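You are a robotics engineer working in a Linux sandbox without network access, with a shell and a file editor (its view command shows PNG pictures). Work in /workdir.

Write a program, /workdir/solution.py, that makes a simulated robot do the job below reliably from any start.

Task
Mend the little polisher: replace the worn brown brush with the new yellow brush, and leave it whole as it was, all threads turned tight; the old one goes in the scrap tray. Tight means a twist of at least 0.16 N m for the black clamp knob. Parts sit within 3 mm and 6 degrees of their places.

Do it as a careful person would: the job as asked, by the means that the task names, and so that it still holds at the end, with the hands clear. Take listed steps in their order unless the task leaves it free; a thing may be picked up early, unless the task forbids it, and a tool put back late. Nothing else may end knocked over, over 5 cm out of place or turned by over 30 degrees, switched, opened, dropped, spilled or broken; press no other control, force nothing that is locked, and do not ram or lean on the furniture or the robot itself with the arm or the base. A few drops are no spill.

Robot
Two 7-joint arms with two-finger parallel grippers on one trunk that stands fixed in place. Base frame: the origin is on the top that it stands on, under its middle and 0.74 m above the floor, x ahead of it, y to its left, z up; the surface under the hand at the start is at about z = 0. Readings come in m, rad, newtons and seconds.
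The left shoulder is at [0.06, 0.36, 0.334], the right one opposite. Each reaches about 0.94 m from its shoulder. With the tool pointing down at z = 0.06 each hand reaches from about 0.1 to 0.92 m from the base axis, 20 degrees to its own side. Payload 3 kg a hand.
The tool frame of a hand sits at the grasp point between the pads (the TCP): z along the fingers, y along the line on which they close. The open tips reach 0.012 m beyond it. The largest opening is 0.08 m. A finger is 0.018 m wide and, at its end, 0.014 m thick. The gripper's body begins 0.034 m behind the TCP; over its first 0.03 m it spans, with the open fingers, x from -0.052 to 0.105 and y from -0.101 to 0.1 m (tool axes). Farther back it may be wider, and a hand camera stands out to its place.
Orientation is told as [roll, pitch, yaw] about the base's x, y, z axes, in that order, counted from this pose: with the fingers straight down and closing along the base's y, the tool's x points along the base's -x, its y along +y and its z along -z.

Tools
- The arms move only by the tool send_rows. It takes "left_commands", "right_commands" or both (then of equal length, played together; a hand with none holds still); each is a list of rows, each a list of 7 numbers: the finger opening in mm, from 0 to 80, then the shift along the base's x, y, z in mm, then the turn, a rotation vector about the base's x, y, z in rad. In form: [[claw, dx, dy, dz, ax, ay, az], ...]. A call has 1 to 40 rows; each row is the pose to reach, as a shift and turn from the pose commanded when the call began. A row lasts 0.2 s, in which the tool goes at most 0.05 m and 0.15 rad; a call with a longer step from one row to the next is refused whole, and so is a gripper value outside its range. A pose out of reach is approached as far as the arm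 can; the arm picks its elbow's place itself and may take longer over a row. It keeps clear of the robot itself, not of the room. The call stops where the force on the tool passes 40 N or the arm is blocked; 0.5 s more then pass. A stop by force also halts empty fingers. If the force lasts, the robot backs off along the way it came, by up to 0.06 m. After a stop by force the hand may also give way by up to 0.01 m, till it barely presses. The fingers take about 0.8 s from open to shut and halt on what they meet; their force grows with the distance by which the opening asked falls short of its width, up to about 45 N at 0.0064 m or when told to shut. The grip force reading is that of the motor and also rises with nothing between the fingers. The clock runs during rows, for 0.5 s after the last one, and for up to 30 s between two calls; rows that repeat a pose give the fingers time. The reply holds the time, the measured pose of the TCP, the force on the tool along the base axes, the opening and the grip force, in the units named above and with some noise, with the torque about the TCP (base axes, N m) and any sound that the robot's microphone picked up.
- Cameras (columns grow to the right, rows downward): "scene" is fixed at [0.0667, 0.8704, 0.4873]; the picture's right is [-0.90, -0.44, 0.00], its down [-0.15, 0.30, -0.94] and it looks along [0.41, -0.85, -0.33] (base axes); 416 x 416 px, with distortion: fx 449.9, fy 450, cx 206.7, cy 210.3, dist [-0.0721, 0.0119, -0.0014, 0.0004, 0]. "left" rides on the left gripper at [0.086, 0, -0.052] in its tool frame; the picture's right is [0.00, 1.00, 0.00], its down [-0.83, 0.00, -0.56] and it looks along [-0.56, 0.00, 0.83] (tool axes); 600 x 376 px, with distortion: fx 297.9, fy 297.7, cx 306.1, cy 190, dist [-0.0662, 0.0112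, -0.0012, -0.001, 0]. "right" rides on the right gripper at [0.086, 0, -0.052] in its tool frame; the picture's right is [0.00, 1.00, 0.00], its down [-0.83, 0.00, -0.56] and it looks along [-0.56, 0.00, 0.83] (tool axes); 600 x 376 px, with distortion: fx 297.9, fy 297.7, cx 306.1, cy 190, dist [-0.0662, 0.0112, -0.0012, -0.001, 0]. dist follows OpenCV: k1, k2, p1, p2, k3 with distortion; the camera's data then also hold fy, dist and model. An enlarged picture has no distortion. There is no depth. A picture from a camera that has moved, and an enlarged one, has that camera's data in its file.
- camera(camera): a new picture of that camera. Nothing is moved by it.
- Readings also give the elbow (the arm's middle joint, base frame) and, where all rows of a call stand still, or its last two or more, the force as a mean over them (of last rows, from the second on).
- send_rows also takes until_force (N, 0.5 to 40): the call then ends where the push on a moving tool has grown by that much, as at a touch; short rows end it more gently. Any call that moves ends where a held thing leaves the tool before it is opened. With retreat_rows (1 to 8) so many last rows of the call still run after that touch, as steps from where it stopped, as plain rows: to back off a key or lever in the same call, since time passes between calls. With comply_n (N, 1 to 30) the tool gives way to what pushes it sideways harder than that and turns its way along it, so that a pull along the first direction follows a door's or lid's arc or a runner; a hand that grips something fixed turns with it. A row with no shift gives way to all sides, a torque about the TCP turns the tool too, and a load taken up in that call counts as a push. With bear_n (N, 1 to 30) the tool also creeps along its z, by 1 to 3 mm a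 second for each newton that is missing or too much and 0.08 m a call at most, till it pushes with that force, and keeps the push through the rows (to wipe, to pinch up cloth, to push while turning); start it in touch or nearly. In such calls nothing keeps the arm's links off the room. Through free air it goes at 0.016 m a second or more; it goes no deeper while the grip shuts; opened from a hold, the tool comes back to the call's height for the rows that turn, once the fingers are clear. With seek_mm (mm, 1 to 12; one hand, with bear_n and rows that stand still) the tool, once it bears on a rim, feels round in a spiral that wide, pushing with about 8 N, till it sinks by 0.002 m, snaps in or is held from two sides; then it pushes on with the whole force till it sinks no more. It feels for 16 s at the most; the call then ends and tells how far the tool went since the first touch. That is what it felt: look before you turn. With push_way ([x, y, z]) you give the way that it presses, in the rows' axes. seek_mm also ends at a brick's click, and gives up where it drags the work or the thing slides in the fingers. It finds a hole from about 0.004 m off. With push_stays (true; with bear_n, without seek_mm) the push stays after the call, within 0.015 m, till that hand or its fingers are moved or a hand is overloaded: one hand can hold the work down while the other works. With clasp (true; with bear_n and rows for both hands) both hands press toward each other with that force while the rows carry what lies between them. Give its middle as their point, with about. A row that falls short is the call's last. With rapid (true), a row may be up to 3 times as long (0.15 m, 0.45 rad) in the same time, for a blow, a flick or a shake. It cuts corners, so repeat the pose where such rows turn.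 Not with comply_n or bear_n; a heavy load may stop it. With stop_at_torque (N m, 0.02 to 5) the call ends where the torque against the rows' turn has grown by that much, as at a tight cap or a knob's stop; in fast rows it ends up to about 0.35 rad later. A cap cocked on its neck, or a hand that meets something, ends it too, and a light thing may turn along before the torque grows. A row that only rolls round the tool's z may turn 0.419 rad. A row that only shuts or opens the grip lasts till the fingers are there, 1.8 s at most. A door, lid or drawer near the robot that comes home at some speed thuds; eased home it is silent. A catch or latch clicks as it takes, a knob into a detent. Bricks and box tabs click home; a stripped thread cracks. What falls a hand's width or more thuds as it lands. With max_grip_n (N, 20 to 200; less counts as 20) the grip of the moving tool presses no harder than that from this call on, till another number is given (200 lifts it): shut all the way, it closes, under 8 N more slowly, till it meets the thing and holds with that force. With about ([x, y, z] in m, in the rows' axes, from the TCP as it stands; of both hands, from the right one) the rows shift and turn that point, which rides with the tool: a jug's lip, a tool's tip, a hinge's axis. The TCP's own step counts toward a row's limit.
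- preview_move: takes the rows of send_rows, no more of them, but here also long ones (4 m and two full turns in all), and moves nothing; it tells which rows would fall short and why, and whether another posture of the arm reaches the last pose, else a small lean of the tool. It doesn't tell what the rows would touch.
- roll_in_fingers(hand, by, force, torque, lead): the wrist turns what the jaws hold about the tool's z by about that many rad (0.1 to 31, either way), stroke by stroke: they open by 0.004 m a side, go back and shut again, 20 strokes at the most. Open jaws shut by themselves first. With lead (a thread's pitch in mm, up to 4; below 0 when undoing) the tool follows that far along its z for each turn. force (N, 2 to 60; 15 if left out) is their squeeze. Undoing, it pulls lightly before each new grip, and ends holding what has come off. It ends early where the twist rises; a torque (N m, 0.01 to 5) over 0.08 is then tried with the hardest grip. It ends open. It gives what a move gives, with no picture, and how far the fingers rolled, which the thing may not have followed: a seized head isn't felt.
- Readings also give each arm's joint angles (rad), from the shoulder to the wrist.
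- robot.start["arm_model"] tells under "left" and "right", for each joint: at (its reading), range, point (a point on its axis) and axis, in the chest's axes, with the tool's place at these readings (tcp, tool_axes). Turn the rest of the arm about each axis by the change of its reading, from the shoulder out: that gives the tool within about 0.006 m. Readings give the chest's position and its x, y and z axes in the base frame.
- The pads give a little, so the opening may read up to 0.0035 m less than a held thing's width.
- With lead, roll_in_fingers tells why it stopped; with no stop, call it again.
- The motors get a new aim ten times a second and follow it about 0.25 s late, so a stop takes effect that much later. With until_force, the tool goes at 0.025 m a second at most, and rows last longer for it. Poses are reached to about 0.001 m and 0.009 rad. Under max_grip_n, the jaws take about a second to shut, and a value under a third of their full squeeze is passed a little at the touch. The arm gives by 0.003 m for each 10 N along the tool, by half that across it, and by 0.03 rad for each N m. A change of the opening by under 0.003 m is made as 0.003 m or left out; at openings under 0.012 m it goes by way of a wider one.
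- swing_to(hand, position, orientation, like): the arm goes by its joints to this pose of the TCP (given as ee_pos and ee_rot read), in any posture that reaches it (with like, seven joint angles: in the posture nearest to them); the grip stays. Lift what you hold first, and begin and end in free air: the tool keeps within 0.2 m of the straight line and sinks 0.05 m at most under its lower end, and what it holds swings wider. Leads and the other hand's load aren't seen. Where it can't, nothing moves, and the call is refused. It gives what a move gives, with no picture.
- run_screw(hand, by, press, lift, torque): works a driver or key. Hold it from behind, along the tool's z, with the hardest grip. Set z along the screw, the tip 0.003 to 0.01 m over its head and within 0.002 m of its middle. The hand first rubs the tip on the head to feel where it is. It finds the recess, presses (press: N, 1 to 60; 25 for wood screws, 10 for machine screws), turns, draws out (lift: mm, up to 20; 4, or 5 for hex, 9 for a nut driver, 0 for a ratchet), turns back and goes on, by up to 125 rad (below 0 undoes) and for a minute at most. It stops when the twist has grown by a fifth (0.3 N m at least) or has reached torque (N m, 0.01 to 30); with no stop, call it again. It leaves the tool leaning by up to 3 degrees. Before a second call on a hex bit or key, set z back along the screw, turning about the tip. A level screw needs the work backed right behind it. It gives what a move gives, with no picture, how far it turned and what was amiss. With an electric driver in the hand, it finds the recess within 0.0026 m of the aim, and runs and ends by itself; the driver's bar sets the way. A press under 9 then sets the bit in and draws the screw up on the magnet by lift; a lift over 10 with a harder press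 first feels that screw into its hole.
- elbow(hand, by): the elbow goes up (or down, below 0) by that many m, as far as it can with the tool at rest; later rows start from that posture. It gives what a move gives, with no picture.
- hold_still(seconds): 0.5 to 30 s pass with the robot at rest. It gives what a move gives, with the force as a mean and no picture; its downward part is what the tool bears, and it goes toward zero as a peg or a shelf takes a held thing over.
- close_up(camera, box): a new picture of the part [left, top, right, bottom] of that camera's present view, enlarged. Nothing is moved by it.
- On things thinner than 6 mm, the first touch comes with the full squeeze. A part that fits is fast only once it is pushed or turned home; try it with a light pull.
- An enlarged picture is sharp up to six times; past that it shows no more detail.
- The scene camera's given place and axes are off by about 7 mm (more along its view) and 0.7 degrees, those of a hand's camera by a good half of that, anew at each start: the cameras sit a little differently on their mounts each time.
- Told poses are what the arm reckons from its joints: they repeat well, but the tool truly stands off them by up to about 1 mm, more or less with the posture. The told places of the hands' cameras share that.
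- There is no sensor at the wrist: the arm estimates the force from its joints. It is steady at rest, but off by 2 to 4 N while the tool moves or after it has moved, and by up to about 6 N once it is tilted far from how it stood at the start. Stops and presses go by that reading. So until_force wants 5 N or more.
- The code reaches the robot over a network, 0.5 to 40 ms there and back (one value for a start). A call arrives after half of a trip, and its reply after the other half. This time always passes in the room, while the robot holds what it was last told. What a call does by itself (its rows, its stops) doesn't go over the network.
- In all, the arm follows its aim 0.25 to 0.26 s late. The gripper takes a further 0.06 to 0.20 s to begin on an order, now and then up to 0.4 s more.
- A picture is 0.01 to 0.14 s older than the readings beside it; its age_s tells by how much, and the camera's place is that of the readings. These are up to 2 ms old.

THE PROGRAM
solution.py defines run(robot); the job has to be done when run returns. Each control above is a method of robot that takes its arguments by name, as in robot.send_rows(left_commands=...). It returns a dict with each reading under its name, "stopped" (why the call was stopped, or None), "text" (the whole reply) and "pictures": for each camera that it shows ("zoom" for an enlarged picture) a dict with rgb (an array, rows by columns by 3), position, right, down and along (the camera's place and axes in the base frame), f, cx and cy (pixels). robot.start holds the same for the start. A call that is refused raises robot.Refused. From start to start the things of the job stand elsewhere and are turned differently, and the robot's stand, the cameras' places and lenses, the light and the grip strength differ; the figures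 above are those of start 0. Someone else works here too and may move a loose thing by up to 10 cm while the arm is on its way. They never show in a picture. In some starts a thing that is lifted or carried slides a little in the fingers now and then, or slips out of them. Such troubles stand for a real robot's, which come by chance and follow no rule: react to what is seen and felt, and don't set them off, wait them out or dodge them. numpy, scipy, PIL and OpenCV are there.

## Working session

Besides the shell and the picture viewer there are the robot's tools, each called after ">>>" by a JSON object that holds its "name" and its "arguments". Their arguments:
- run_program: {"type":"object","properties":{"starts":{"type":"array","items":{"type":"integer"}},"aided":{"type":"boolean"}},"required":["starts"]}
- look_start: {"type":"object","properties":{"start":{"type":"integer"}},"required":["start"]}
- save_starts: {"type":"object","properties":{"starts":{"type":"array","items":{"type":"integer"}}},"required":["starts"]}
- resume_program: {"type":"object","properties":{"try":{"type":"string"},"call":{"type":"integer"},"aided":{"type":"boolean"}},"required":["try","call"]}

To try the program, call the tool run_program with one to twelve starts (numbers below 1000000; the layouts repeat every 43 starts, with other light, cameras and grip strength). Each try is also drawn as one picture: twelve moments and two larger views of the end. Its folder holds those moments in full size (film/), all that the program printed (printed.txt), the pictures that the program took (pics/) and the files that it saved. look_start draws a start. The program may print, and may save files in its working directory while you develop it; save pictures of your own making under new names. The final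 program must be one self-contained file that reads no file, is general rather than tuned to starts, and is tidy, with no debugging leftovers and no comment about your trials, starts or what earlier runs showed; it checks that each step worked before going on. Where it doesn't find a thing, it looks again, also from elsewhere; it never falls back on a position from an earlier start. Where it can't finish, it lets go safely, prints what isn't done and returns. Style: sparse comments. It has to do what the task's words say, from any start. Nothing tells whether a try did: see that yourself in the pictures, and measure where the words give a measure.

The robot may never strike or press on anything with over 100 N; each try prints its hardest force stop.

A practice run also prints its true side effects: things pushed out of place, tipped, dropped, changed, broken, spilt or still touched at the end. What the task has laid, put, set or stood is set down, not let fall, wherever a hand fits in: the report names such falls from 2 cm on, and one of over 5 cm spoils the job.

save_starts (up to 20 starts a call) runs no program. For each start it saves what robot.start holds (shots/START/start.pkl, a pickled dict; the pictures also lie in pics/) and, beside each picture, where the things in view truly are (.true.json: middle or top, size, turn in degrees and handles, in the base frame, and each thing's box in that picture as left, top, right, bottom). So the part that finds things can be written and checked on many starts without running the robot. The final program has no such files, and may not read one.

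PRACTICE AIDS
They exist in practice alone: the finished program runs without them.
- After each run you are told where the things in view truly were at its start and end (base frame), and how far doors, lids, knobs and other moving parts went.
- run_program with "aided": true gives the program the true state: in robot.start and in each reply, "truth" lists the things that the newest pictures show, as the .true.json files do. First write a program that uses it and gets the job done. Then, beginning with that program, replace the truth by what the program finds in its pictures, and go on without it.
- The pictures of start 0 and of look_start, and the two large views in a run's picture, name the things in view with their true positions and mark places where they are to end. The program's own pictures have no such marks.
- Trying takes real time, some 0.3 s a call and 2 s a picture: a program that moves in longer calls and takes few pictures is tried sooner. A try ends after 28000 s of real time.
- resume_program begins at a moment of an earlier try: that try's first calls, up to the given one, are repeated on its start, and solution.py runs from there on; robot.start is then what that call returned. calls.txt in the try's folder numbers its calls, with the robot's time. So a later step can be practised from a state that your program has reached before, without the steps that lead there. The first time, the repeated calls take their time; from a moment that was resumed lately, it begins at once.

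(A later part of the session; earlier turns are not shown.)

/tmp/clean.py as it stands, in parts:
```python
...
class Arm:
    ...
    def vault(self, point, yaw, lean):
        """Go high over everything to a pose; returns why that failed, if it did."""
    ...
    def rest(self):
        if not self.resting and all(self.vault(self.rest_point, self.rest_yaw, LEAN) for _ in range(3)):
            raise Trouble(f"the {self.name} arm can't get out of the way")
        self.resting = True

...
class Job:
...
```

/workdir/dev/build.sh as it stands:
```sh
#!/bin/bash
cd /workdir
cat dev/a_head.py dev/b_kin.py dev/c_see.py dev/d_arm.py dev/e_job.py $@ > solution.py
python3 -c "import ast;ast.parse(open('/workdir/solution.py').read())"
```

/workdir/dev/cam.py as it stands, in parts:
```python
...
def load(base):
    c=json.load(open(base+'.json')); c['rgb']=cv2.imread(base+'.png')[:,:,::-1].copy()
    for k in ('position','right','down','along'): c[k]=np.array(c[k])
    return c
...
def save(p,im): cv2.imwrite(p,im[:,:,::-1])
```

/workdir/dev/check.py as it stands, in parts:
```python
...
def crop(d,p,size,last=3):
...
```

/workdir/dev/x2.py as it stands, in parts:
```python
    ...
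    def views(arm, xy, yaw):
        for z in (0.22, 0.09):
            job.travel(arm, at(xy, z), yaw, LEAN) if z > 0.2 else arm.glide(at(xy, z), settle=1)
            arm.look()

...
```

View /tmp/m.png

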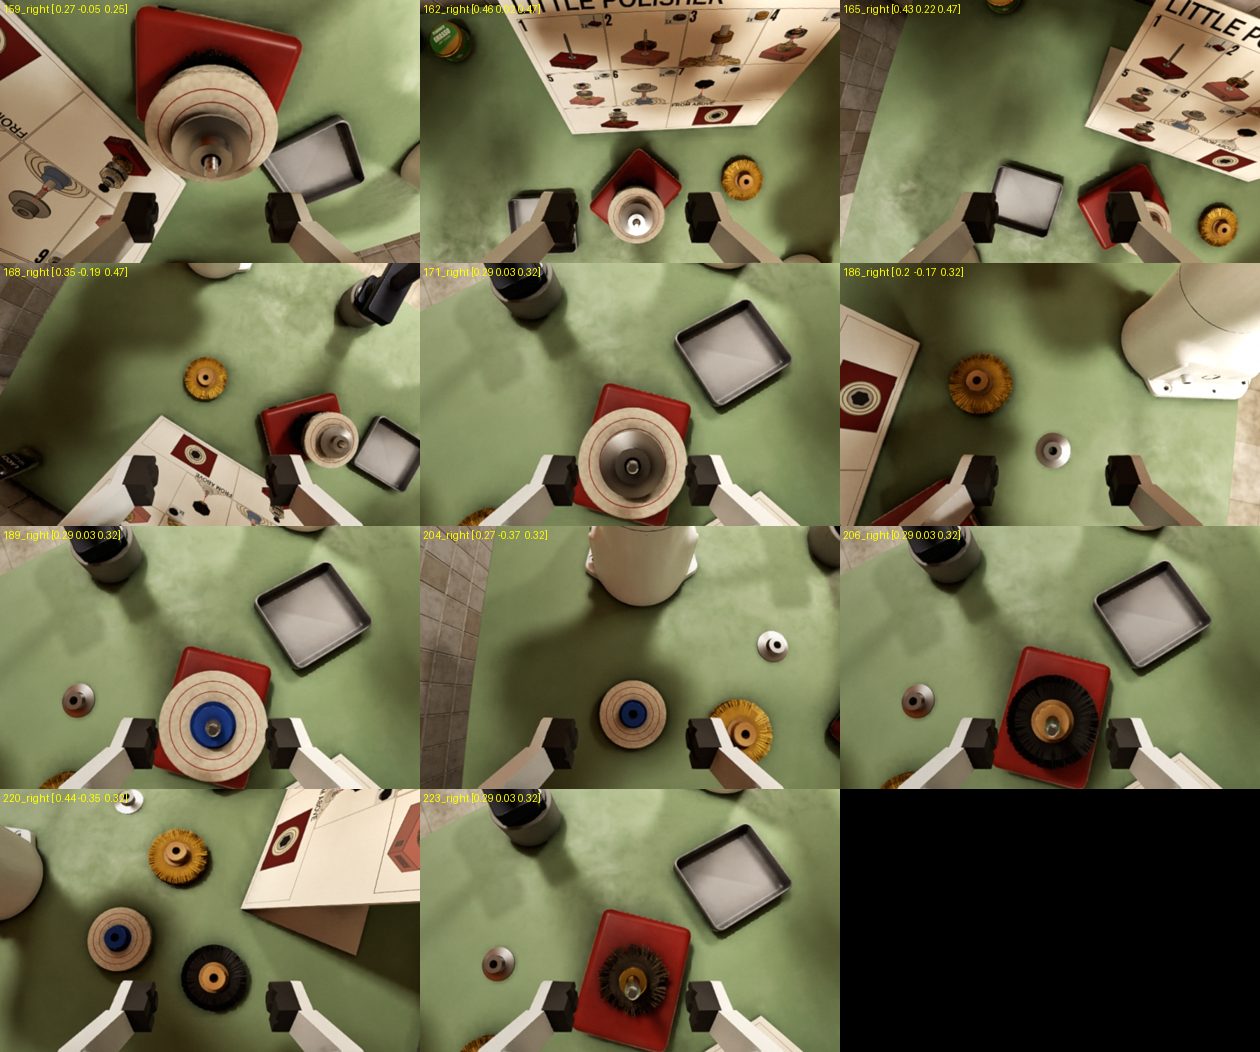

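View /tmp/m2.png

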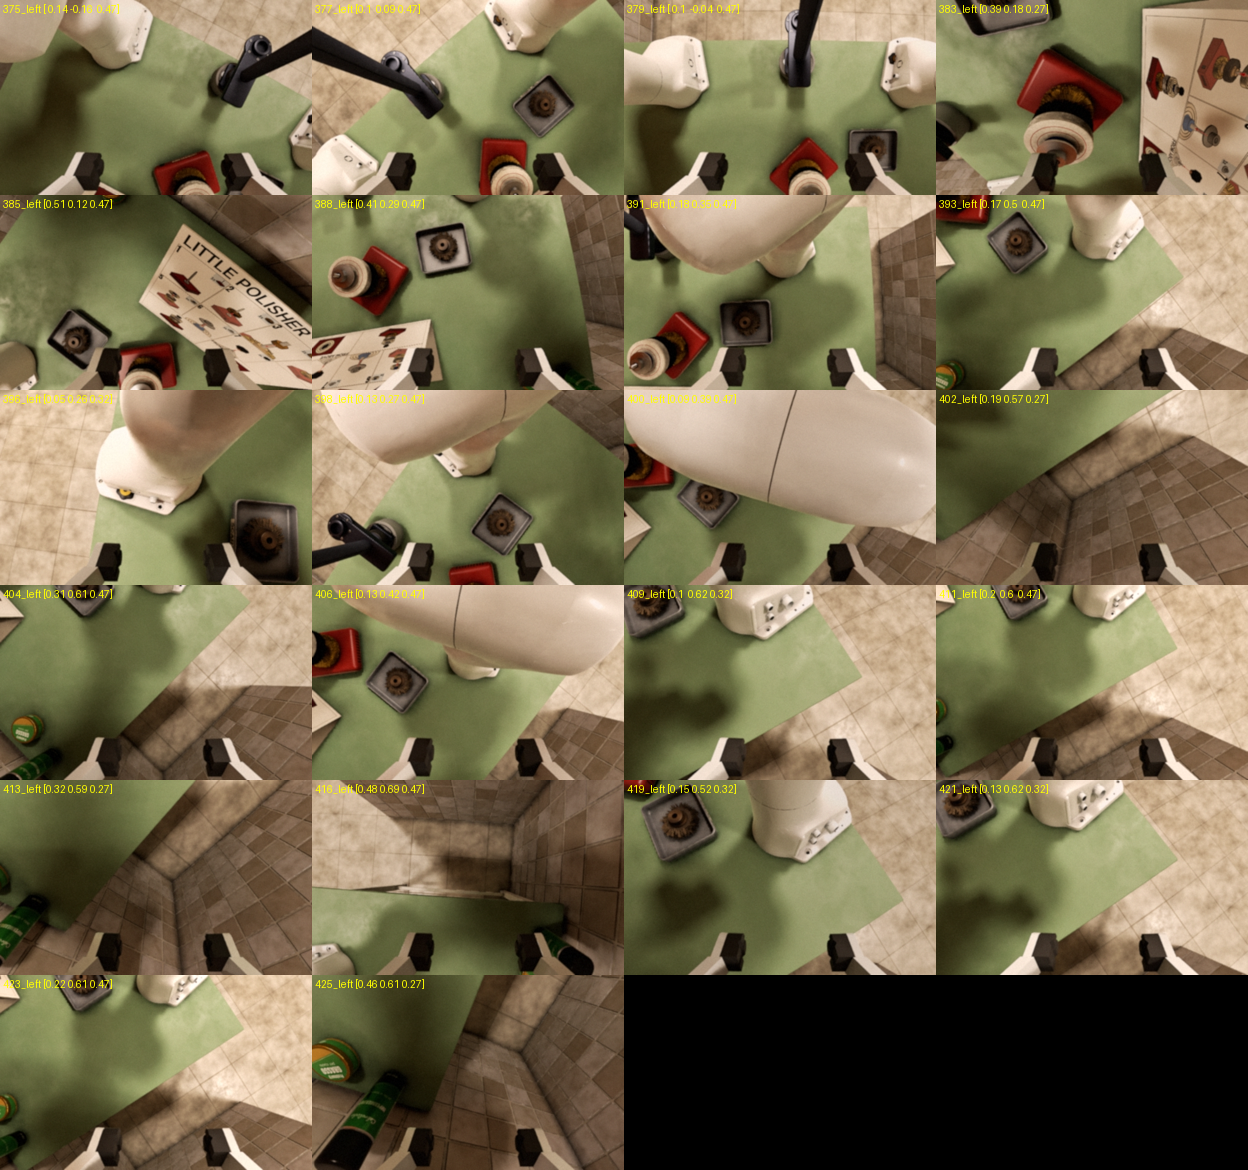

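```bash
cd /workdir; cat dev/restore.py; echo ----; cat dev/x14.py; echo ----; cat dev/drop.py; echo ----; cat dev/x13.py; echo; ls shots | wc -l; python3 - <<'E'
import json,glob,collections
res=collections.defaultdict(dict)
for f in glob.glob('shots/*/pics/*.true.json'):
    s=int(f.split('/')[1])%43
    d=json.load(open(f))
    for t in (d if isinstance(d,list) else d.get('things',[])):
        c=t.get('centre',t.get('top',t.get('middle')))
        res[s][t['name']]=c
names=set(n for r in res.values() for n in r)
print(names)
for s in sorted(res):
    r=res[s]
    print(s, {k.split()[-1]:[round(x,2) for x in v[:2]] for k,v in r.items() if k.split()[-1] in('can','box','tin','leaflet','polisher','tray')})
E
```

```text
def restore(robot, start, run_name, stack, spots, resting):
    import pickle
    first = pickle.load(open(f'/workdir/shots/{start}/start.pkl', 'rb'))
    V = pickle.load(open(f'/workdir/runs/{run_name}/views.pkl', 'rb'))
    now = dict(robot.start)
    robot.start = dict(first)
    job = Job(robot)
    job.arms[0].state.update({k: v for k, v in now.items() if k != 'arm_model'})
    for arm in job.arms:
        arm.mount = [w for w in V if w['arm'] == arm.name][-1]['mount']
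        arm.calibrated, arm.resting = True, arm.name in resting
        arm.aim, arm.aim_rot, arm.opening = arm.pos, arm.rot, 1000 * arm.width
    job.stack = stack
    for thing, spot in spots.items():
        job.spots[thing] = np.array(spot, float)
        if isinstance(thing, Part):
            job.floors[thing] = TRAY_FLOOR if thing is WORN else 0.0
    vs = [View(w['picture'], w['pos'], w['rot'], w['mount']) for w in V if w['no'] in (2, 4, 5, 6)]
    cells = lattice(np.arange(0, 0.7, 0.005), np.arange(-0.8, 0.8, 0.005), [0.0]).reshape(140, -1, 3)
    free = np.any([v.read(v.colours, v.pixels(cells), smooth=False) >> TABLE & 1 for v in vs], 0)
    job.room = cells[::5, ::5].reshape(-1, 3), 0.005 * ndimage.distance_transform_edt(np.pad(free, 1))[1:-1:5, 1:-1:5].ravel()
    return job


def tell(name):
    t = _TRUTH[_NAMES[name]]
    print(name, t['centre'], 'tilt', t['tilt'], 'yaw', t['yaw'])
    return np.array(t['centre']), np.radians(t['yaw'])
----


_FORCE = {'lean': False, 'skew': None}
_appr, _rt = Job.approach, Job.reach_tumbled


def _rt2(self, arm, part, lie):
    def appr(s, arm, xy, heights, lean, but=None, yaws=None, standoff=0.0):
        if _FORCE['lean'] and lean < 0.1:
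            return -1, 0
        if _FORCE['skew'] is not None and yaws is not None:
            yaws = yaws + _FORCE['skew']
        return _appr(s, arm, xy, heights, lean, but, yaws, standoff)
    Job.approach = appr
    try:
        return _rt(self, arm, part, lie)
    finally:
        Job.approach = _appr
        _FORCE.update(lean=max(0, _FORCE['lean'] - 1), skew=None)


Job.reach_tumbled = _rt2


def fetch(job, part, lean):
    arm = job.arms[0]
    job.activate(arm)
    for _ in range(4):
        with suppress(Again):
            job.pick_up(arm, part, lean)
            return arm


def on_its_edge(job, part, xy, z=0.052):
    arm = fetch(job, part, 0.0)
    m, yaw = job.approach(arm, xy, (z, TRAVEL), 1.4)
    job.travel(arm, at(xy, z), yaw, 1.4)
    arm.release()
    arm.glide(at(xy, TRAVEL))
    job.travel(arm, at(xy, TRAVEL), job.approach(arm, xy, (TRAVEL,), LEAN)[1], LEAN)
    job.locate(arm, part, xy)
    tell(part.name)


def flipped(job, part, xy):
    arm = fetch(job, part, 0.0)
    lie = TUMBLED[part][0]
    arm.held, arm.lie = lie, part
    job.hand_over(arm)
    taker = job.other(arm)
    taker.held, taker.lie = part, lie
    job.activate(taker)
    job.set_down(taker, xy, 0.0, job.approach(taker, xy, (0.02, TRAVEL), 0.0)[1])
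    tell(part.name)


def on_plate(job, part, u, v):
    arm = fetch(job, part, part.lean)
    x, y, a = job.spots[BASE]
    xy = at((x, y), 0) + u * heading(a) + v * heading(a + np.pi / 2)
    job.set_down(arm, xy, BASE_TOP, job.approach(arm, xy, (BASE_TOP + part.grip, 0.12, TRAVEL), part.lean)[1])
    tell(part.name)


def right_it(job, part, **force):
    _FORCE.update(force)
    for arm in job.arms:
        arm.blocked.clear()
    job.decoys = []
    for k in range(7):
        with suppress(Again):
            arm, lean, _ = job.choose(part, BASE)
            ok = job.pick_up(arm, part, lean)
            job.park(next(a for a in job.arms if a.held))
            if ok:
                break
            tell(part.name)
    print('  rounds', k, force)
    tell(part.name)


def _run(robot):
    job = restore(robot, 17214, '056_start17214', [YELLOW], {BASE: (0.2996, -0.0926, 0.9877), TRAY: (0.207, 0.135, 1.56), LEAFLET: (0.4573, -0.137, 0.018),
        SPACER: (0.45, 0.149, 0), BLACK: (0.2, -0.225, 0), CREAM: (0.275, 0.325, 0), FLANGE: (0.375, 0.225, 0),
        KNOB: (0.35, 0.075, 0), WORN: (0.208, 0.135, 0)}, ('right',))
    job.arms[0].glide(at(job.arms[0].aim, TRAVEL))
    for name, step in STEPS:
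        print('==', name)
        _log('== ' + name)
        for _ in range(3):
            try:
                step(job)
            except Slip as e:
                print('SLIP')
                part = next(p for p in (WORN, *OVER_THE_BRUSH) if p not in job.spots)
                job.recover(part, e.args[0], e.args[0].pos)
                tell(part.name)
                continue
            except Trouble as e:
                print('TROUBLE', repr(e))
                job.withdraw()
            break
    job.withdraw()
----


_DROP = {'left': 0, 'rng': np.random.default_rng(SEED)}
_follow3 = Arm.follow


def _follow4(self, points, rots, settle=0, **options):
    high = np.flatnonzero((points[:, 2] > 0.06) & (points[:, 2] < 0.3))
    if self.held and _DROP['left'] > 0 and len(points) > 8 and len(high) > 3 and not options and _DROP.get('armed'):
        _DROP['left'] -= 1
        k = int(_DROP['rng'].choice(high[:-2]))
        name = self.held.name
        if k > 1:
            _follow3(self, points[:k - 1], rots[:k - 1])
        k0 = max(k - 1, 0)
        p, R = points[k0:k + 3], rots[k0:k + 3]
        op = np.full(len(p), self.opening); op[1:] = self.opening + 14
        rows = np.c_[op, 1000 * (p - self.aim), Rot.from_matrix(R @ self.aim_rot.T).as_rotvec()].tolist()
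        self.held = None
        self.call('send_rows', **{f'{self.name}_commands': rows})
        self.aim, self.aim_rot, self.opening = self.pos, self.rot, op[-1]
        _log(f'DROP {name} from {_fmt(points[k])}')
        _DROP['armed'] = False
        raise Slip(self)
    return _follow3(self, points, rots, settle, **options)


Arm.follow = _follow4
_pick, _take, _rec = Job.pick_up, Job.take_off, Job.recover


def _pick2(self, arm, part, lean):
    out = _pick(self, arm, part, lean)
    _DROP['armed'] = out
    return out


def _take2(self, arm, part):
    _take(self, arm, part)
    _DROP['armed'] = True


def _rec2(self, part, arm, lost):
    try:
        _rec(self, part, arm, lost)
    finally:
        t = _TRUTH.get(_NAMES[part.name])
        _log(f'LANDED {part.name} {t["centre"]} tilt {t["tilt"]}')


Job.pick_up, Job.take_off, Job.recover = _pick2, _take2, _rec2
----


_bring13 = Job.bring


def _bring14(self, part, goal):
    _DROP['left'] = {SPACER: 2, FLANGE: 2, KNOB: 2, CREAM: 1}.get(part, 0) if goal is BASE else 0
    _DROP['armed'] = False
    return _bring13(self, part, goal)


Job.bring = _bring14

54
{'new yellow brush', 'shoelace box', 'little polisher', 'black clamp knob', 'waterproofing spray can', 'scrap tray', 'leather grease tin', 'steel flange', 'polisher leaflet', 'black shine brush', 'cream buffing wheel', 'worn brown brush'}
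0 {'polisher': [0.26, -0.02], 'tray': [0.26, 0.23], 'leaflet': [0.55, 0.04], 'can': [0.71, 0.53], 'tin': [0.69, 0.42]}
1 {'polisher': [0.2, -0.17], 'tray': [0.26, 0.14], 'leaflet': [0.6, -0.14]}
2 {'polisher': [0.25, -0.07], 'tray': [0.26, 0.14], 'leaflet': [0.59, -0.2], 'can': [0.71, 0.43]}
3 {'polisher': [0.14, -0.17], 'tray': [0.26, 0.04], 'leaflet': [0.58, -0.09]}
4 {'polisher': [0.22, 0.14], 'tray': [0.26, 0.34], 'leaflet': [0.57, 0.04]}
5 {'polisher': [0.31, 0.01], 'tray': [0.26, 0.23], 'leaflet': [0.63, 0.06], 'can': [0.71, 0.53]}
6 {'polisher': [0.22, -0.1], 'tray': [0.26, 0.14], 'leaflet': [0.52, -0.21]}
7 {'polisher': [0.2, 0.1], 'tray': [0.26, 0.34], 'leaflet': [0.61, 0.06]}
8 {'polisher': [0.2, -0.13], 'tray': [0.26, 0.14], 'leaflet': [0.54, 0.02]}
9 {'polisher': [0.33, -0.02], 'tray': [0.26, 0.23], 'leaflet': [0.6, 0.05], 'can': [0.71, 0.53], 'tin': [0.69, 0.42]}
10 {'polisher': [0.32, -0.2], 'tray': [0.26, 0.04], 'leaflet': [0.63, -0.06]}
11 {'polisher': [0.2, 0.12], 'tray': [0.26, 0.34], 'leaflet': [0.52, 0.08], 'can': [0.71, 0.63]}
12 {'polisher': [0.25, -0.07], 'tray': [0.26, 0.14], 'can': [0.71, 0.43], 'leaflet': [0.52, -0.01]}
13 {'polisher': [0.21, -0.12], 'box': [0.7, -0.58], 'leaflet': [0.64, -0.11]}
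14 {'polisher': [0.3, -0.09], 'tray': [0.21, 0.14], 'leaflet': [0.56, -0.13], 'box': [0.65, -0.58], 'can': [0.66, 0.43]}
15 {'polisher': [0.33, 0.0], 'tray': [0.26, 0.23], 'leaflet': [0.57, 0.08], 'tin': [0.69, 0.42], 'can': [0.71, 0.53]}
16 {'polisher': [0.25, -0.14], 'tray': [0.26, 0.14], 'leaflet': [0.59, -0.09]}
17 {'polisher': [0.22, -0.12], 'tray': [0.26, 0.14], 'leaflet': [0.52, 0.02], 'box': [0.7, -0.58]}
18 {'polisher': [0.24, -0.15], 'tray': [0.26, 0.09], 'leaflet': [0.59, -0.02]}
19 {'polisher': [0.27, -0.07], 'tray': [0.26, 0.23], 'leaflet': [0.57, -0.06], 'box': [0.7, -0.48]}
20 {'polisher': [0.14, -0.16], 'tray': [0.21, 0.09], 'leaflet': [0.52, -0.1], 'box': [0.65, -0.63]}
21 {'polisher': [0.18, -0.08], 'tray': [0.26, 0.14], 'leaflet': [0.52, -0.22], 'box': [0.7, -0.58]}
22 {'polisher': [0.22, -0.2], 'tray': [0.26, 0.04], 'leaflet': [0.61, -0.22]}
23 {'polisher': [0.26, -0.23], 'tray': [0.26, 0.04], 'leaflet': [0.61, -0.16], 'box': [0.7, -0.68]}
24 {'polisher': [0.31, -0.12], 'tray': [0.26, 0.14], 'leaflet': [0.56, -0.06]}
25 {'polisher': [0.35, -0.2], 'tray': [0.26, 0.04], 'leaflet': [0.62, -0.23]}
26 {'polisher': [0.32, -0.04], 'tray': [0.21, 0.18], 'leaflet': [0.57, -0.09], 'can': [0.66, 0.48], 'box': [0.65, -0.53], 'tin': [0.64, 0.37]}
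27 {'polisher': [0.29, -0.07], 'tray': [0.26, 0.23], 'leaflet': [0.57, 0.08], 'box': [0.7, -0.48]}
28 {'polisher': [0.28, 0.14], 'tray': [0.26, 0.34], 'leaflet': [0.59, 0.11]}
29 {'polisher': [0.21, -0.06], 'tray': [0.26, 0.23], 'leaflet': [0.54, -0.04]}
30 {'polisher': [0.28, -0.14], 'tray': [0.26, 0.14], 'leaflet': [0.59, -0.12]}
31 {'polisher': [0.28, -0.15], 'tray': [0.26, 0.14], 'leaflet': [0.59, -0.19]}
32 {'polisher': [0.35, -0.1], 'tray': [0.26, 0.14], 'leaflet': [0.61, -0.07], 'tin': [0.69, 0.32], 'can': [0.71, 0.43]}
33 {'polisher': [0.32, 0.19], 'tray': [0.26, 0.43], 'leaflet': [0.63, 0.13]}
34 {'polisher': [0.18, 0.09], 'tray': [0.26, 0.34], 'leaflet': [0.49, 0.15], 'can': [0.71, 0.63]}
35 {'polisher': [0.36, -0.07], 'tray': [0.26, 0.14], 'can': [0.71, 0.43], 'tin': [0.69, 0.32], 'leaflet': [0.64, -0.14]}
36 {'polisher': [0.27, -0.11], 'tray': [0.26, 0.18], 'tin': [0.69, 0.37], 'can': [0.71, 0.48], 'leaflet': [0.62, -0.08]}
37 {'polisher': [0.21, -0.21], 'tray': [0.16, 0.04], 'leaflet': [0.49, -0.25], 'box': [0.6, -0.68]}
38 {'polisher': [0.37, -0.1], 'tray': [0.26, 0.14], 'box': [0.7, -0.58], 'can': [0.71, 0.43]}
39 {'polisher': [0.32, 0.02], 'tray': [0.26, 0.23], 'leaflet': [0.55, -0.06], 'can': [0.71, 0.53]}
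40 {'polisher': [0.34, -0.07], 'tray': [0.26, 0.14], 'leaflet': [0.58, -0.23], 'can': [0.71, 0.43], 'tin': [0.69, 0.32]}
41 {'polisher': [0.22, -0.13], 'tray': [0.26, 0.14], 'leaflet': [0.63, -0.02]}
42 {'polisher': [0.22, -0.08], 'tray': [0.26, 0.14], 'can': [0.71, 0.43], 'leaflet': [0.63, -0.11], 'tin': [0.69, 0.32]}
```

```bash
cd /workdir; for s in 21537 21539; do echo == $s; awk '$1>=128 && $1<=156' runs/067_start$s/calls.txt | tr '\n' ';'; echo; done; grep -h "slipped" runs/0{34,47,48,67}_*/printed.txt | sort | uniq -c
```

```text
== 21537
128 191.0 s send_rows;129 191.7 s send_rows;130 193.6 s send_rows;131 194.9 s send_rows;132 196.8 s send_rows;133 198.4 s send_rows;134 199.9 s send_rows;135 225.9 s roll_in_fingers;136 226.9 s send_rows;137 227.7 s send_rows;138 231.2 s send_rows;139 232.5 s send_rows;140 233.2 s send_rows;141 233.2 s camera;142 238.3 s send_rows;143 242.6 s send_rows;144 242.6 s camera;145 247.7 s send_rows;146 252.7 s send_rows;147 255.4 s send_rows;148 255.4 s camera;149 256.6 s send_rows;150 259.4 s send_rows;151 261.1 s send_rows;152 263.0 s send_rows;153 268.2 s send_rows;154 269.9 s send_rows;155 272.1 s send_rows;156 273.1 s send_rows;
== 21539
128 206.5 s send_rows;129 207.9 s send_rows;130 207.9 s camera;131 213.2 s send_rows;132 215.5 s send_rows;133 215.5 s camera;134 219.0 s send_rows;135 219.1 s camera;136 224.7 s send_rows;137 228.7 s send_rows;138 228.7 s camera;139 232.6 s send_rows;140 232.7 s camera;141 233.9 s send_rows;142 236.7 s send_rows;143 238.0 s send_rows;144 239.8 s send_rows;145 245.2 s send_rows;146 249.0 s send_rows;147 250.7 s send_rows;148 252.7 s send_rows;149 253.8 s send_rows;150 255.2 s send_rows;151 256.3 s send_rows;152 258.2 s send_rows;153 258.3 s camera;154 263.4 s send_rows;155 265.7 s send_rows;156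 265.7 s camera;
      4 The black brush has slipped from the fingers.
      3 The buffing wheel has slipped from the fingers.
      5 The flange has slipped from the fingers.
      2 The knob has slipped from the fingers.
      2 The spacer has slipped from the fingers.
      4 The worn brush has slipped from the fingers.
      1 The yellow brush has slipped from the fingers.
```

```bash
cd /workdir; cat > /tmp/x.py <<'E'


def run(robot):
    import pickle
    first = pickle.load(open('/workdir/shots/39/start.pkl', 'rb'))
    now = dict(robot.start)
    robot.start = dict(first)
    job = Job(robot)
    job.arms[0].state.update({k: v for k, v in now.items() if k != 'arm_model'})
    for arm in job.arms:
        arm.aim, arm.aim_rot, arm.opening = arm.pos, arm.rot, 1000 * arm.width
    L, R = job.arms
    R.rest()
    def look(arm):
        r = robot.camera(camera=arm.name)
        print([(t['name'], t.get('centre'), t.get('tilt')) for t in r.get('truth', []) if 'knob' in t['name']])
    print(L.vault(np.array([0.53, 0.3, 0.1]), -1.4, -0.3))
    look(L)
    L.rest()
    print(R.vault(np.array([0.53, -0.42, 0.1]), 1.4, -0.3))
    look(R)
    r = robot.camera(camera='scene')
E
dev/build.sh /tmp/x.py; ls shots | tr '\n' ' '
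```

```text
0 1 10 11 12 12928 13 14 15 16 17 17214 18 19 2 20 202 21 211 22 23 24 25 26 27 28 29 3 30 31 32 33 34 35 36 37 38 39 4 40 41 42 43 4301 4308 44 5 6 7 8 86 8606 8626 9 
```

>>> {"name": "resume_program", "arguments": {"try": "067_start21539", "call": 130, "aided": true}}

```text
start 21539: the program crashed; ended at 223 s after 20 calls; force stops 0; side effects: none; picture: runs/068_start21539/film.png
truly, at the start (base frame, m): little polisher middle [0.316, 0.022, 0.085], turned -44.0 degrees; new yellow brush middle [0.329, -0.221, 0.015], turned 66.0 degrees; black shine brush middle [0.316, 0.022, 0.102], turned -44.0 degrees; cream buffing wheel middle [0.316, 0.022, 0.131], turned -44.0 degrees; steel flange middle [0.316, 0.022, 0.152], turned -44.0 degrees; black clamp knob middle [0.316, 0.022, 0.169], turned -44.0 degrees; worn brown brush middle [0.316, 0.022, 0.061], turned -44.0 degrees; scrap tray top [0.26, 0.235, 0.004], turned -90.0 degrees; polisher leaflet middle [0.553, -0.057, 0.133], turned -91.0 degrees; waterproofing spray can middle [0.71, 0.53, 0.095], turned -90.0 degrees
truly, at the end (base frame, m): little polisher middle [0.316, 0.022, 0.085], turned -44.0 degrees; new yellow brush middle [0.329, -0.221, 0.015], turned 66.0 degrees; black shine brush middle [0.316, 0.022, 0.102], turned -44.0 degrees; cream buffing wheel middle [0.316, 0.022, 0.131], turned -44.0 degrees; steel flange middle [0.316, 0.022, 0.152], turned -44.0 degrees; worn brown brush middle [0.316, 0.022, 0.061], turned -44.0 degrees; scrap tray top [0.26, 0.235, 0.004], turned -90.0 degrees
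refused: 80.19999999999999 is not a number from 0 to 80
[('black clamp knob', [-0.022, 0.306, 0.01], 180)]
Traceback (most recent call last):
  File "solution.py", line 1455, in run
    L.rest()
    ~~~~~~^^
  File "solution.py", line 663, in rest
    raise Trouble(f"the {self.name} arm can't get out of the way")
<run_path>.Trouble: the left arm can't get out of the way
```

```bash
cd /workdir; dev/build.sh; ls runs/*/views.pkl | wc -l; python3 - <<'E'
import pickle,glob,collections
n=collections.Counter()
for f in sorted(glob.glob('runs/*/views.pkl')):
    try: V=pickle.load(open(f,'rb'))
    except Exception as e: print(f,e); continue
    n[f.split('/')[1][:3]]+=len(V)
    if V and V[-1]['truth']: n[f.split('/')[1][:3]+'aided']+=1
print(dict(n))
print(V[-1]['truth'].get('black clamp knob'))
E
grep -h LANDED runs/*/log.txt | cut -c13- | sed 's/^ *//' | grep -E "knob|spacer|flange" | sort | cut -c8-80 | column -c 200
```

```text
91
{'015': 47, '015aided': 1, '016': 252, '016aided': 6, '018': 145, '018aided': 3, '019': 10, '019aided': 1, '020': 109, '020aided': 1, '021': 468, '021aided': 8, '022': 15, '022aided': 1, '023': 506, '023aided': 6, '024': 132, '024aided': 2, '025': 134, '025aided': 1, '026': 110, '026aided': 1, '027': 26, '027aided': 1, '028': 44, '028aided': 1, '029': 35, '029aided': 1, '030': 729, '030aided': 12, '032': 6, '032aided': 1, '033': 730, '033aided': 12, '035': 121, '035aided': 2, '041': 749, '041aided': 12, '056': 273, '056aided': 4, '058': 77, '058aided': 1, '059': 69, '059aided': 1, '060': 9, '060aided': 1, '061': 2, '061aided': 1, '062': 31, '062aided': 1, '063': 12, '063aided': 1, '064': 14, '064aided': 1, '065': 26, '065aided': 1, '066': 631, '066aided': 6}
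{'name': 'black clamp knob', 'centre': [0.258, -0.245, 0.01], 'size': [0.039, 0.039, 0.02], 'yaw': -108.0, 'tilt': 0, 'foot_top_z': [0.0, 0.02]}bash: column: command not found
```

```bash
cd /workdir; grep -H -E "LANDED (knob|spacer|flange)" runs/*/log.txt | sed 's/runs\///; s/\/log.txt: */ /; s/  */ /g; s/LANDED //' | sort -k4,4 -k1,1 | cut -c1-90; grep -E "DROP knob|LANDED knob" runs/066*/log.txt | sed 's/runs\///; s/\/log.txt: */ /; s/  */ /g'
```

```text
020_start6 813.4 #327 flange [0.334, -0.041, 0.007] tilt 0
020_start6 833.1 #341 flange [0.34, -0.033, 0.007] tilt 0
020_start6 873.5 #360 flange [0.346, -0.022, 0.007] tilt 0
025_start6 706.6 #254 flange [0.401, 0.1, 0.007] tilt 0
025_start6 720.7 #268 flange [0.401, 0.1, 0.007] tilt 0
025_start6 735.6 #282 flange [0.372, 0.027, 0.007] tilt 0
056_start17209 708.1 #412 flange [0.373, -0.15, 0.007] tilt 0
056_start17209 723.6 #426 flange [0.369, -0.145, 0.007] tilt 0
056_start17214 613.6 #366 flange [0.385, 0.177, 0.007] tilt 0
056_start17214 637.2 #381 flange [0.388, 0.109, 0.007] tilt 0
066_start17206 659.5 #394 flange [0.364, 0.073, 0.007] tilt 0
066_start17206 677.4 #408 flange [0.347, 0.054, 0.007] tilt 0
066_start17209 653.1 #382 flange [0.374, -0.15, 0.007] tilt 0
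066_start17209 668.2 #396 flange [0.369, -0.144, 0.007] tilt 0
066_start17210 692.9 #400 flange [0.415, -0.019, 0.007] tilt 0
066_start17210 709.0 #414 flange [0.413, -0.015, 0.007] tilt 0
066_start17216 612.0 #364 flange [0.328, -0.036, 0.007] tilt 0
066_start17216 627.9 #378 flange [0.328, -0.038, 0.007] tilt 0
066_start17220 583.7 #369 flange [0.262, -0.165, 0.007] tilt 0
066_start17220 600.7 #383 flange [0.257, -0.143, 0.007] tilt 0
066_start17225 694.0 #396 flange [0.426, 0.05, 0.007] tilt 0
066_start17225 707.0 #410 flange [0.427, 0.049, 0.007] tilt 0
020_start6 942.6 #402 knob [0.334, -0.128, 0.02] tilt 90
025_start6 1002.0 #484 knob [0.354, -0.336, 0.01] tilt 0
025_start6 935.4 #440 knob [0.318, -0.066, 0.01] tilt 0
025_start6 969.6 #462 knob [0.338, -0.332, 0.01] tilt 0
056_start17209 786.2 #468 knob [0.397, 0.134, 0.01] tilt 0
056_start17209 810.2 #485 knob [0.019, -0.194, 0.01] tilt 0
056_start17214 682.5 #415 knob [0.346, 0.055, 0.01] tilt 0
056_start17214 698.5 #429 knob [0.146, -0.181, 0.01] tilt 180
066_start17206 731.1 #445 knob [0.364, -0.01, 0.01] tilt 0
066_start17206 746.9 #459 knob [0.11, -0.153, 0.01] tilt 0
066_start17209 711.8 #430 knob [0.396, 0.134, 0.01] tilt 0
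066_start17209 744.1 #450 knob [-0.034, -0.254, 0.019] tilt 90
066_start17210 761.1 #452 knob [0.176, -0.149, 0.01] tilt 0
066_start17210 776.5 #466 knob [0.501, -0.112, 0.01] tilt 0
066_start17216 672.0 #412 knob [0.39, -0.102, 0.01] tilt 0
066_start17216 701.7 #430 knob [-0.152, -1.142, -0.73] tilt 0
066_start17220 645.0 #418 knob [0.321, -0.126, 0.01] tilt 0
066_start17220 660.0 #432 knob [0.244, -0.146, 0.01] tilt 0
066_start17225 753.9 #447 knob [0.196, -0.21, 0.01] tilt 0
066_start17225 771.5 #461 knob [0.258, -0.245, 0.01] tilt 0
020_start6 472.9 #75 spacer [0.364, 0.137, 0.006] tilt 0
020_start6 504.7 #93 spacer [0.32, 0.036, 0.006] tilt 180
020_start6 546.3 #111 spacer [0.479, 0.212, 0.006] tilt 180
025_start6 467.6 #88 spacer [0.398, 0.193, 0.006] tilt 0
025_start6 481.7 #102 spacer [0.388, 0.189, 0.006] tilt 0
025_start6 496.7 #116 spacer [0.383, 0.187, 0.006] tilt 0
056_start17206 509.9 #296 spacer [0.106, 0.168, 0.014] tilt 90
056_start17209 448.6 #250 spacer [0.273, -0.132, 0.014] tilt 90
056_start17209 502.7 #285 spacer [0.331, -0.229, 0.014] tilt 90
056_start17210 458.9 #262 spacer [0.356, -0.089, 0.006] tilt 0
056_start17210 475.1 #276 spacer [0.362, -0.118, 0.046] tilt 0
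056_start17214 447.6 #258 spacer [0.445, 0.132, 0.006] tilt 0
056_start17214 463.3 #272 spacer [0.422, 0.065, 0.006] tilt 0
066_start17206 484.8 #283 spacer [0.144, 0.156, 0.006] tilt 0
066_start17206 519.3 #301 spacer [0.101, 0.126, 0.006] tilt 0
066_start17209 464.2 #260 spacer [0.296, -0.149, 0.006] tilt 0
066_start17209 480.6 #274 spacer [0.331, -0.143, 0.006] tilt 180
066_start17210 452.8 #254 spacer [0.271, 0.178, 0.006] tilt 0
066_start17210 497.0 #281 spacer [0.356, 0.027, 0.006] tilt 0
066_start17216 442.5 #249 spacer [0.425, 0.167, 0.006] tilt 0
066_start17216 458.2 #263 spacer [0.397, 0.062, 0.006] tilt 0
066_start17220 436.0 #256 spacer [0.276, -0.051, 0.006] tilt 0
066_start17220 450.6 #270 spacer [0.254, -0.074, 0.006] tilt 0
066_start17225 480.4 #264 spacer [0.351, 0.284, 0.006] tilt 0
066_start17225 497.2 #278 spacer [0.425, 0.095, 0.006] tilt 180
066_start17206 729.2 #442 DROP knob from [ 0.359 ,-0.0136, 0.22 ]
066_start17206 731.1 #445 LANDED knob [0.364, -0.01, 0.01] tilt 0
066_start17206 745.1 #456 DROP knob from [ 0.1721,-0.1187, 0.22 ]
066_start17206 746.9 #459 LANDED knob [0.11, -0.153, 0.01] tilt 0
066_start17209 710.0 #427 DROP knob from [0.3953,0.1314,0.22 ]
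066_start17209 711.8 #430 LANDED knob [0.396, 0.134, 0.01] tilt 0
066_start17209 726.0 #441 DROP knob from [ 0.2834,-0.0512, 0.22 ]
066_start17209 744.1 #450 LANDED knob [-0.034, -0.254, 0.019] tilt 90
066_start17210 759.3 #449 DROP knob from [ 0.1808,-0.1515, 0.22 ]
066_start17210 761.1 #452 LANDED knob [0.176, -0.149, 0.01] tilt 0
066_start17210 774.7 #463 DROP knob from [ 0.3671,-0.1706, 0.22 ]
066_start17210 776.5 #466 LANDED knob [0.501, -0.112, 0.01] tilt 0
066_start17216 670.0 #409 DROP knob from [ 0.3959,-0.0798, 0.22 ]
066_start17216 672.0 #412 LANDED knob [0.39, -0.102, 0.01] tilt 0
066_start17216 692.2 #424 DROP knob from [ 0.2786,-0.1937, 0.22 ]
066_start17216 701.7 #430 LANDED knob [-0.152, -1.142, -0.73] tilt 0
066_start17220 643.2 #415 DROP knob from [ 0.3211,-0.1261, 0.22 ]
066_start17220 645.0 #418 LANDED knob [0.321, -0.126, 0.01] tilt 0
066_start17220 658.2 #429 DROP knob from [ 0.2425,-0.142 , 0.22 ]
066_start17220 660.0 #432 LANDED knob [0.244, -0.146, 0.01] tilt 0
066_start17225 752.1 #444 DROP knob from [ 0.1967,-0.2104, 0.22 ]
066_start17225 753.9 #447 LANDED knob [0.196, -0.21, 0.01] tilt 0
066_start17225 769.7 #458 DROP knob from [ 0.2714,-0.238 , 0.22 ]
066_start17225 771.5 #461 LANDED knob [0.258, -0.245, 0.01] tilt 0
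```

```bash
cd /workdir; python3 - <<'E'
from PIL import Image
a=Image.open('runs/067_start21539/pics/396_left.png').convert('RGB').crop((130,60,430,290)).resize((750,575),Image.LANCZOS)
b=Image.open('runs/067_start21537/pics/192_left.png').convert('RGB').crop((300,50,540,280)).resize((600,575),Image.LANCZOS)
M=Image.new('RGB',(1350,575)); M.paste(a,(0,0)); M.paste(b,(750,0)); M.save('/tmp/m.png')
E
cat runs/067_start21539/pics/396_left.json | head -c 200; echo; awk '$2>="#444"' runs/066_start17225/log.txt | sed -n '/DROP knob from \[ 0.27/,$p' | cut -c1-190 | head -40
```

```text
{"position": [0.0488, 0.2557, 0.3175], "right": [0.9952, 0.0977, 0.0042], "down": [0.0968, -0.9782, -0.1834], "along": [-0.0139, 0.183, -0.983], "f": 297.9, "cx": 306.1, "cy": 190.0, "fy": 297.7, "dis
 769.7 #458      DROP knob from [ 0.2714,-0.238 , 0.22  ]
 769.7 #458     !! travel raised Slip <<run_path>.Arm object at 0x7ff0c15712b0> line 1613
 769.7 #458    !! lookout raised Slip <<run_path>.Arm object at 0x7ff0c15712b0> line 1613
 769.7 #458   !! reach_spindle raised Slip <<run_path>.Arm object at 0x7ff0c15712b0> line 1613
 769.7 #458  !! put_on raised Slip <<run_path>.Arm object at 0x7ff0c15712b0> line 1613
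 769.7 #458  recover(knob,left,[ 0.2654,-0.2359, 0.2201])
 771.5 #461   find(knob,(view84),[ 0.2654,-0.2359, 0.2201],(0.1300,0.1300)) -> True spot=[ 0.2591,-0.2467, 0.    ] err_mm=[ 1.1 -1.7] cpu 0.0
 771.5 #461  LANDED knob [0.258, -0.245, 0.01] tilt 0
 771.5 #461  choose(knob,polisher) -> (left,0.0000,None) cpu 0.4
 771.5 #461  pick_up(left,knob,0.0000)
 771.5 #461   travel(left,[ 0.2591,-0.2467, 0.22  ],0.0960,0.0000)
 772.7 #462       [fell short left at [ 0.2654,-0.2359, 0.2201] yaw -1.28 wanted [ 0.2654,-0.2359, 0.36  ] rot 0.00 q [ 1.201, 0.363, 0.042, 1.876,-0.024, 0.901,-0.021]]
 778.0 #465       [fell short left at [ 0.2589,-0.2467, 0.3297] yaw 0.10 wanted [ 0.2591,-0.2467, 0.22  ] rot 0.00 q [ 1.208, 0.278, 0.052, 1.709,-0.012, 1.155, 1.358]]
 778.0 #465    vault(left,[ 0.2591,-0.2467, 0.22  ],0.0960,0.0000) -> fell short cpu 0.1
 784.7 #468     vault(left,[0.1244,0.5913,0.42  ],1.3000,0.7854) -> None cpu 0.0
 784.7 #468    !! baulk raised Again  line 647
 784.7 #468   !! travel raised Again  line 647
 784.7 #468  !! pick_up raised Again  line 647
 784.7 #468  choose(knob,polisher) -> (left,0.0000,None) cpu 0.5
 784.7 #468  pick_up(left,knob,0.0000)
 784.7 #468   travel(left,[ 0.2591,-0.2467, 0.22  ],-1.8540,0.0000)
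 799.5 #472   find(knob,(view85),[ 0.2591,-0.2467, 0.    ],(0.1300,0.1300)) -> True spot=[ 0.2587,-0.2468, 0.    ] err_mm=[ 0.7 -1.8] cpu 0.0
 802.2 #474    fit(view86,knob,[ 0.2587,-0.2468, 0.014 ],(0.0070,0.0070,0,0,0,0.5300)) -> ([ 0.0001, 0.0019, 0.    , 0.    , 0.    ,-0.3201],0.6438) cpu 0.1
 802.2 #474    fit(view86,knob,[ 0.2587,-0.2468, 0.0165],(0.0070,0.0070,0,0,0,0)) -> ([ 0.0028,-0.0053, 0.    , 0.    , 0.    , 0.    ],0.4167) cpu 0.0
 802.2 #474   measure_part(view86,knob) -> knob spot=[ 0.2588,-0.2449, 0.    ] err_mm=[0.8 0.1] cpu 0.1
 804.3 #476     [send_rows left pos=[ 0.2579,-0.2465, 0.0474] F=[-4. ,-3.4, 1.3] w=0.0552 stop=stopped in row 3 (left hand): the force on the tool changed by as much]
 808.8 #479   grasp(left,knob,knob) -> False cpu 0.0
 809.8 #480  !! pick_up raised Again  line 1227
 809.8 #480   hunt(left,knob,[ 0.2588,-0.2449, 0.    ])
 809.8 #480    travel(left,[ 0.3588,-0.2449, 0.38  ],-3.5122,0.6000)
 817.4 #483    find(knob,(view87),[ 0.3588,-0.2449, 0.38  ],(0.3500,0.3500)) -> False spot=[ 0.2588,-0.2449, 0.    ] err_mm=[0.8 0.1] cpu 0.8
 817.4 #483    travel(left,[ 0.3313,-0.0585, 0.38  ],-2.9459,0.6000)
 820.8 #485    find(knob,(view88),[ 0.3313,-0.0585, 0.38  ],(0.3500,0.3500)) -> False spot=[ 0.2588,-0.2449, 0.    ] err_mm=[0.8 0.1] cpu 0.8
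 820.8 #485    travel(left,[ 0.3313,-0.4313, 0.38  ],1.0093,0.6000)
 828.4 #488     vault(left,[ 0.3313,-0.4313, 0.38  ],1.0093,0.6000) -> None cpu 0.0
 828.4 #489    find(knob,(view89),[ 0.3313,-0.4313, 0.38  ],(0.3500,0.3500)) -> False spot=[ 0.2588,-0.2449, 0.    ] err_mm=[0.8 0.1] cpu 0.7
 828.4 #489    travel(left,[ 0.156,-0.183, 0.38 ],0.5538,0.6000)
 833.7 #492     vault(left,[ 0.156,-0.183, 0.38 ],0.5538,0.6000) -> None cpu 0.0
 833.7 #493    find(knob,(view90),[ 0.156,-0.183, 0.38 ],(0.3500,0.3500)) -> True spot=[0.0449,0.0676,0.    ] err_mm=[-213.1  312.6] cpu 0.1
 833.7 #493   hunt -> True
```

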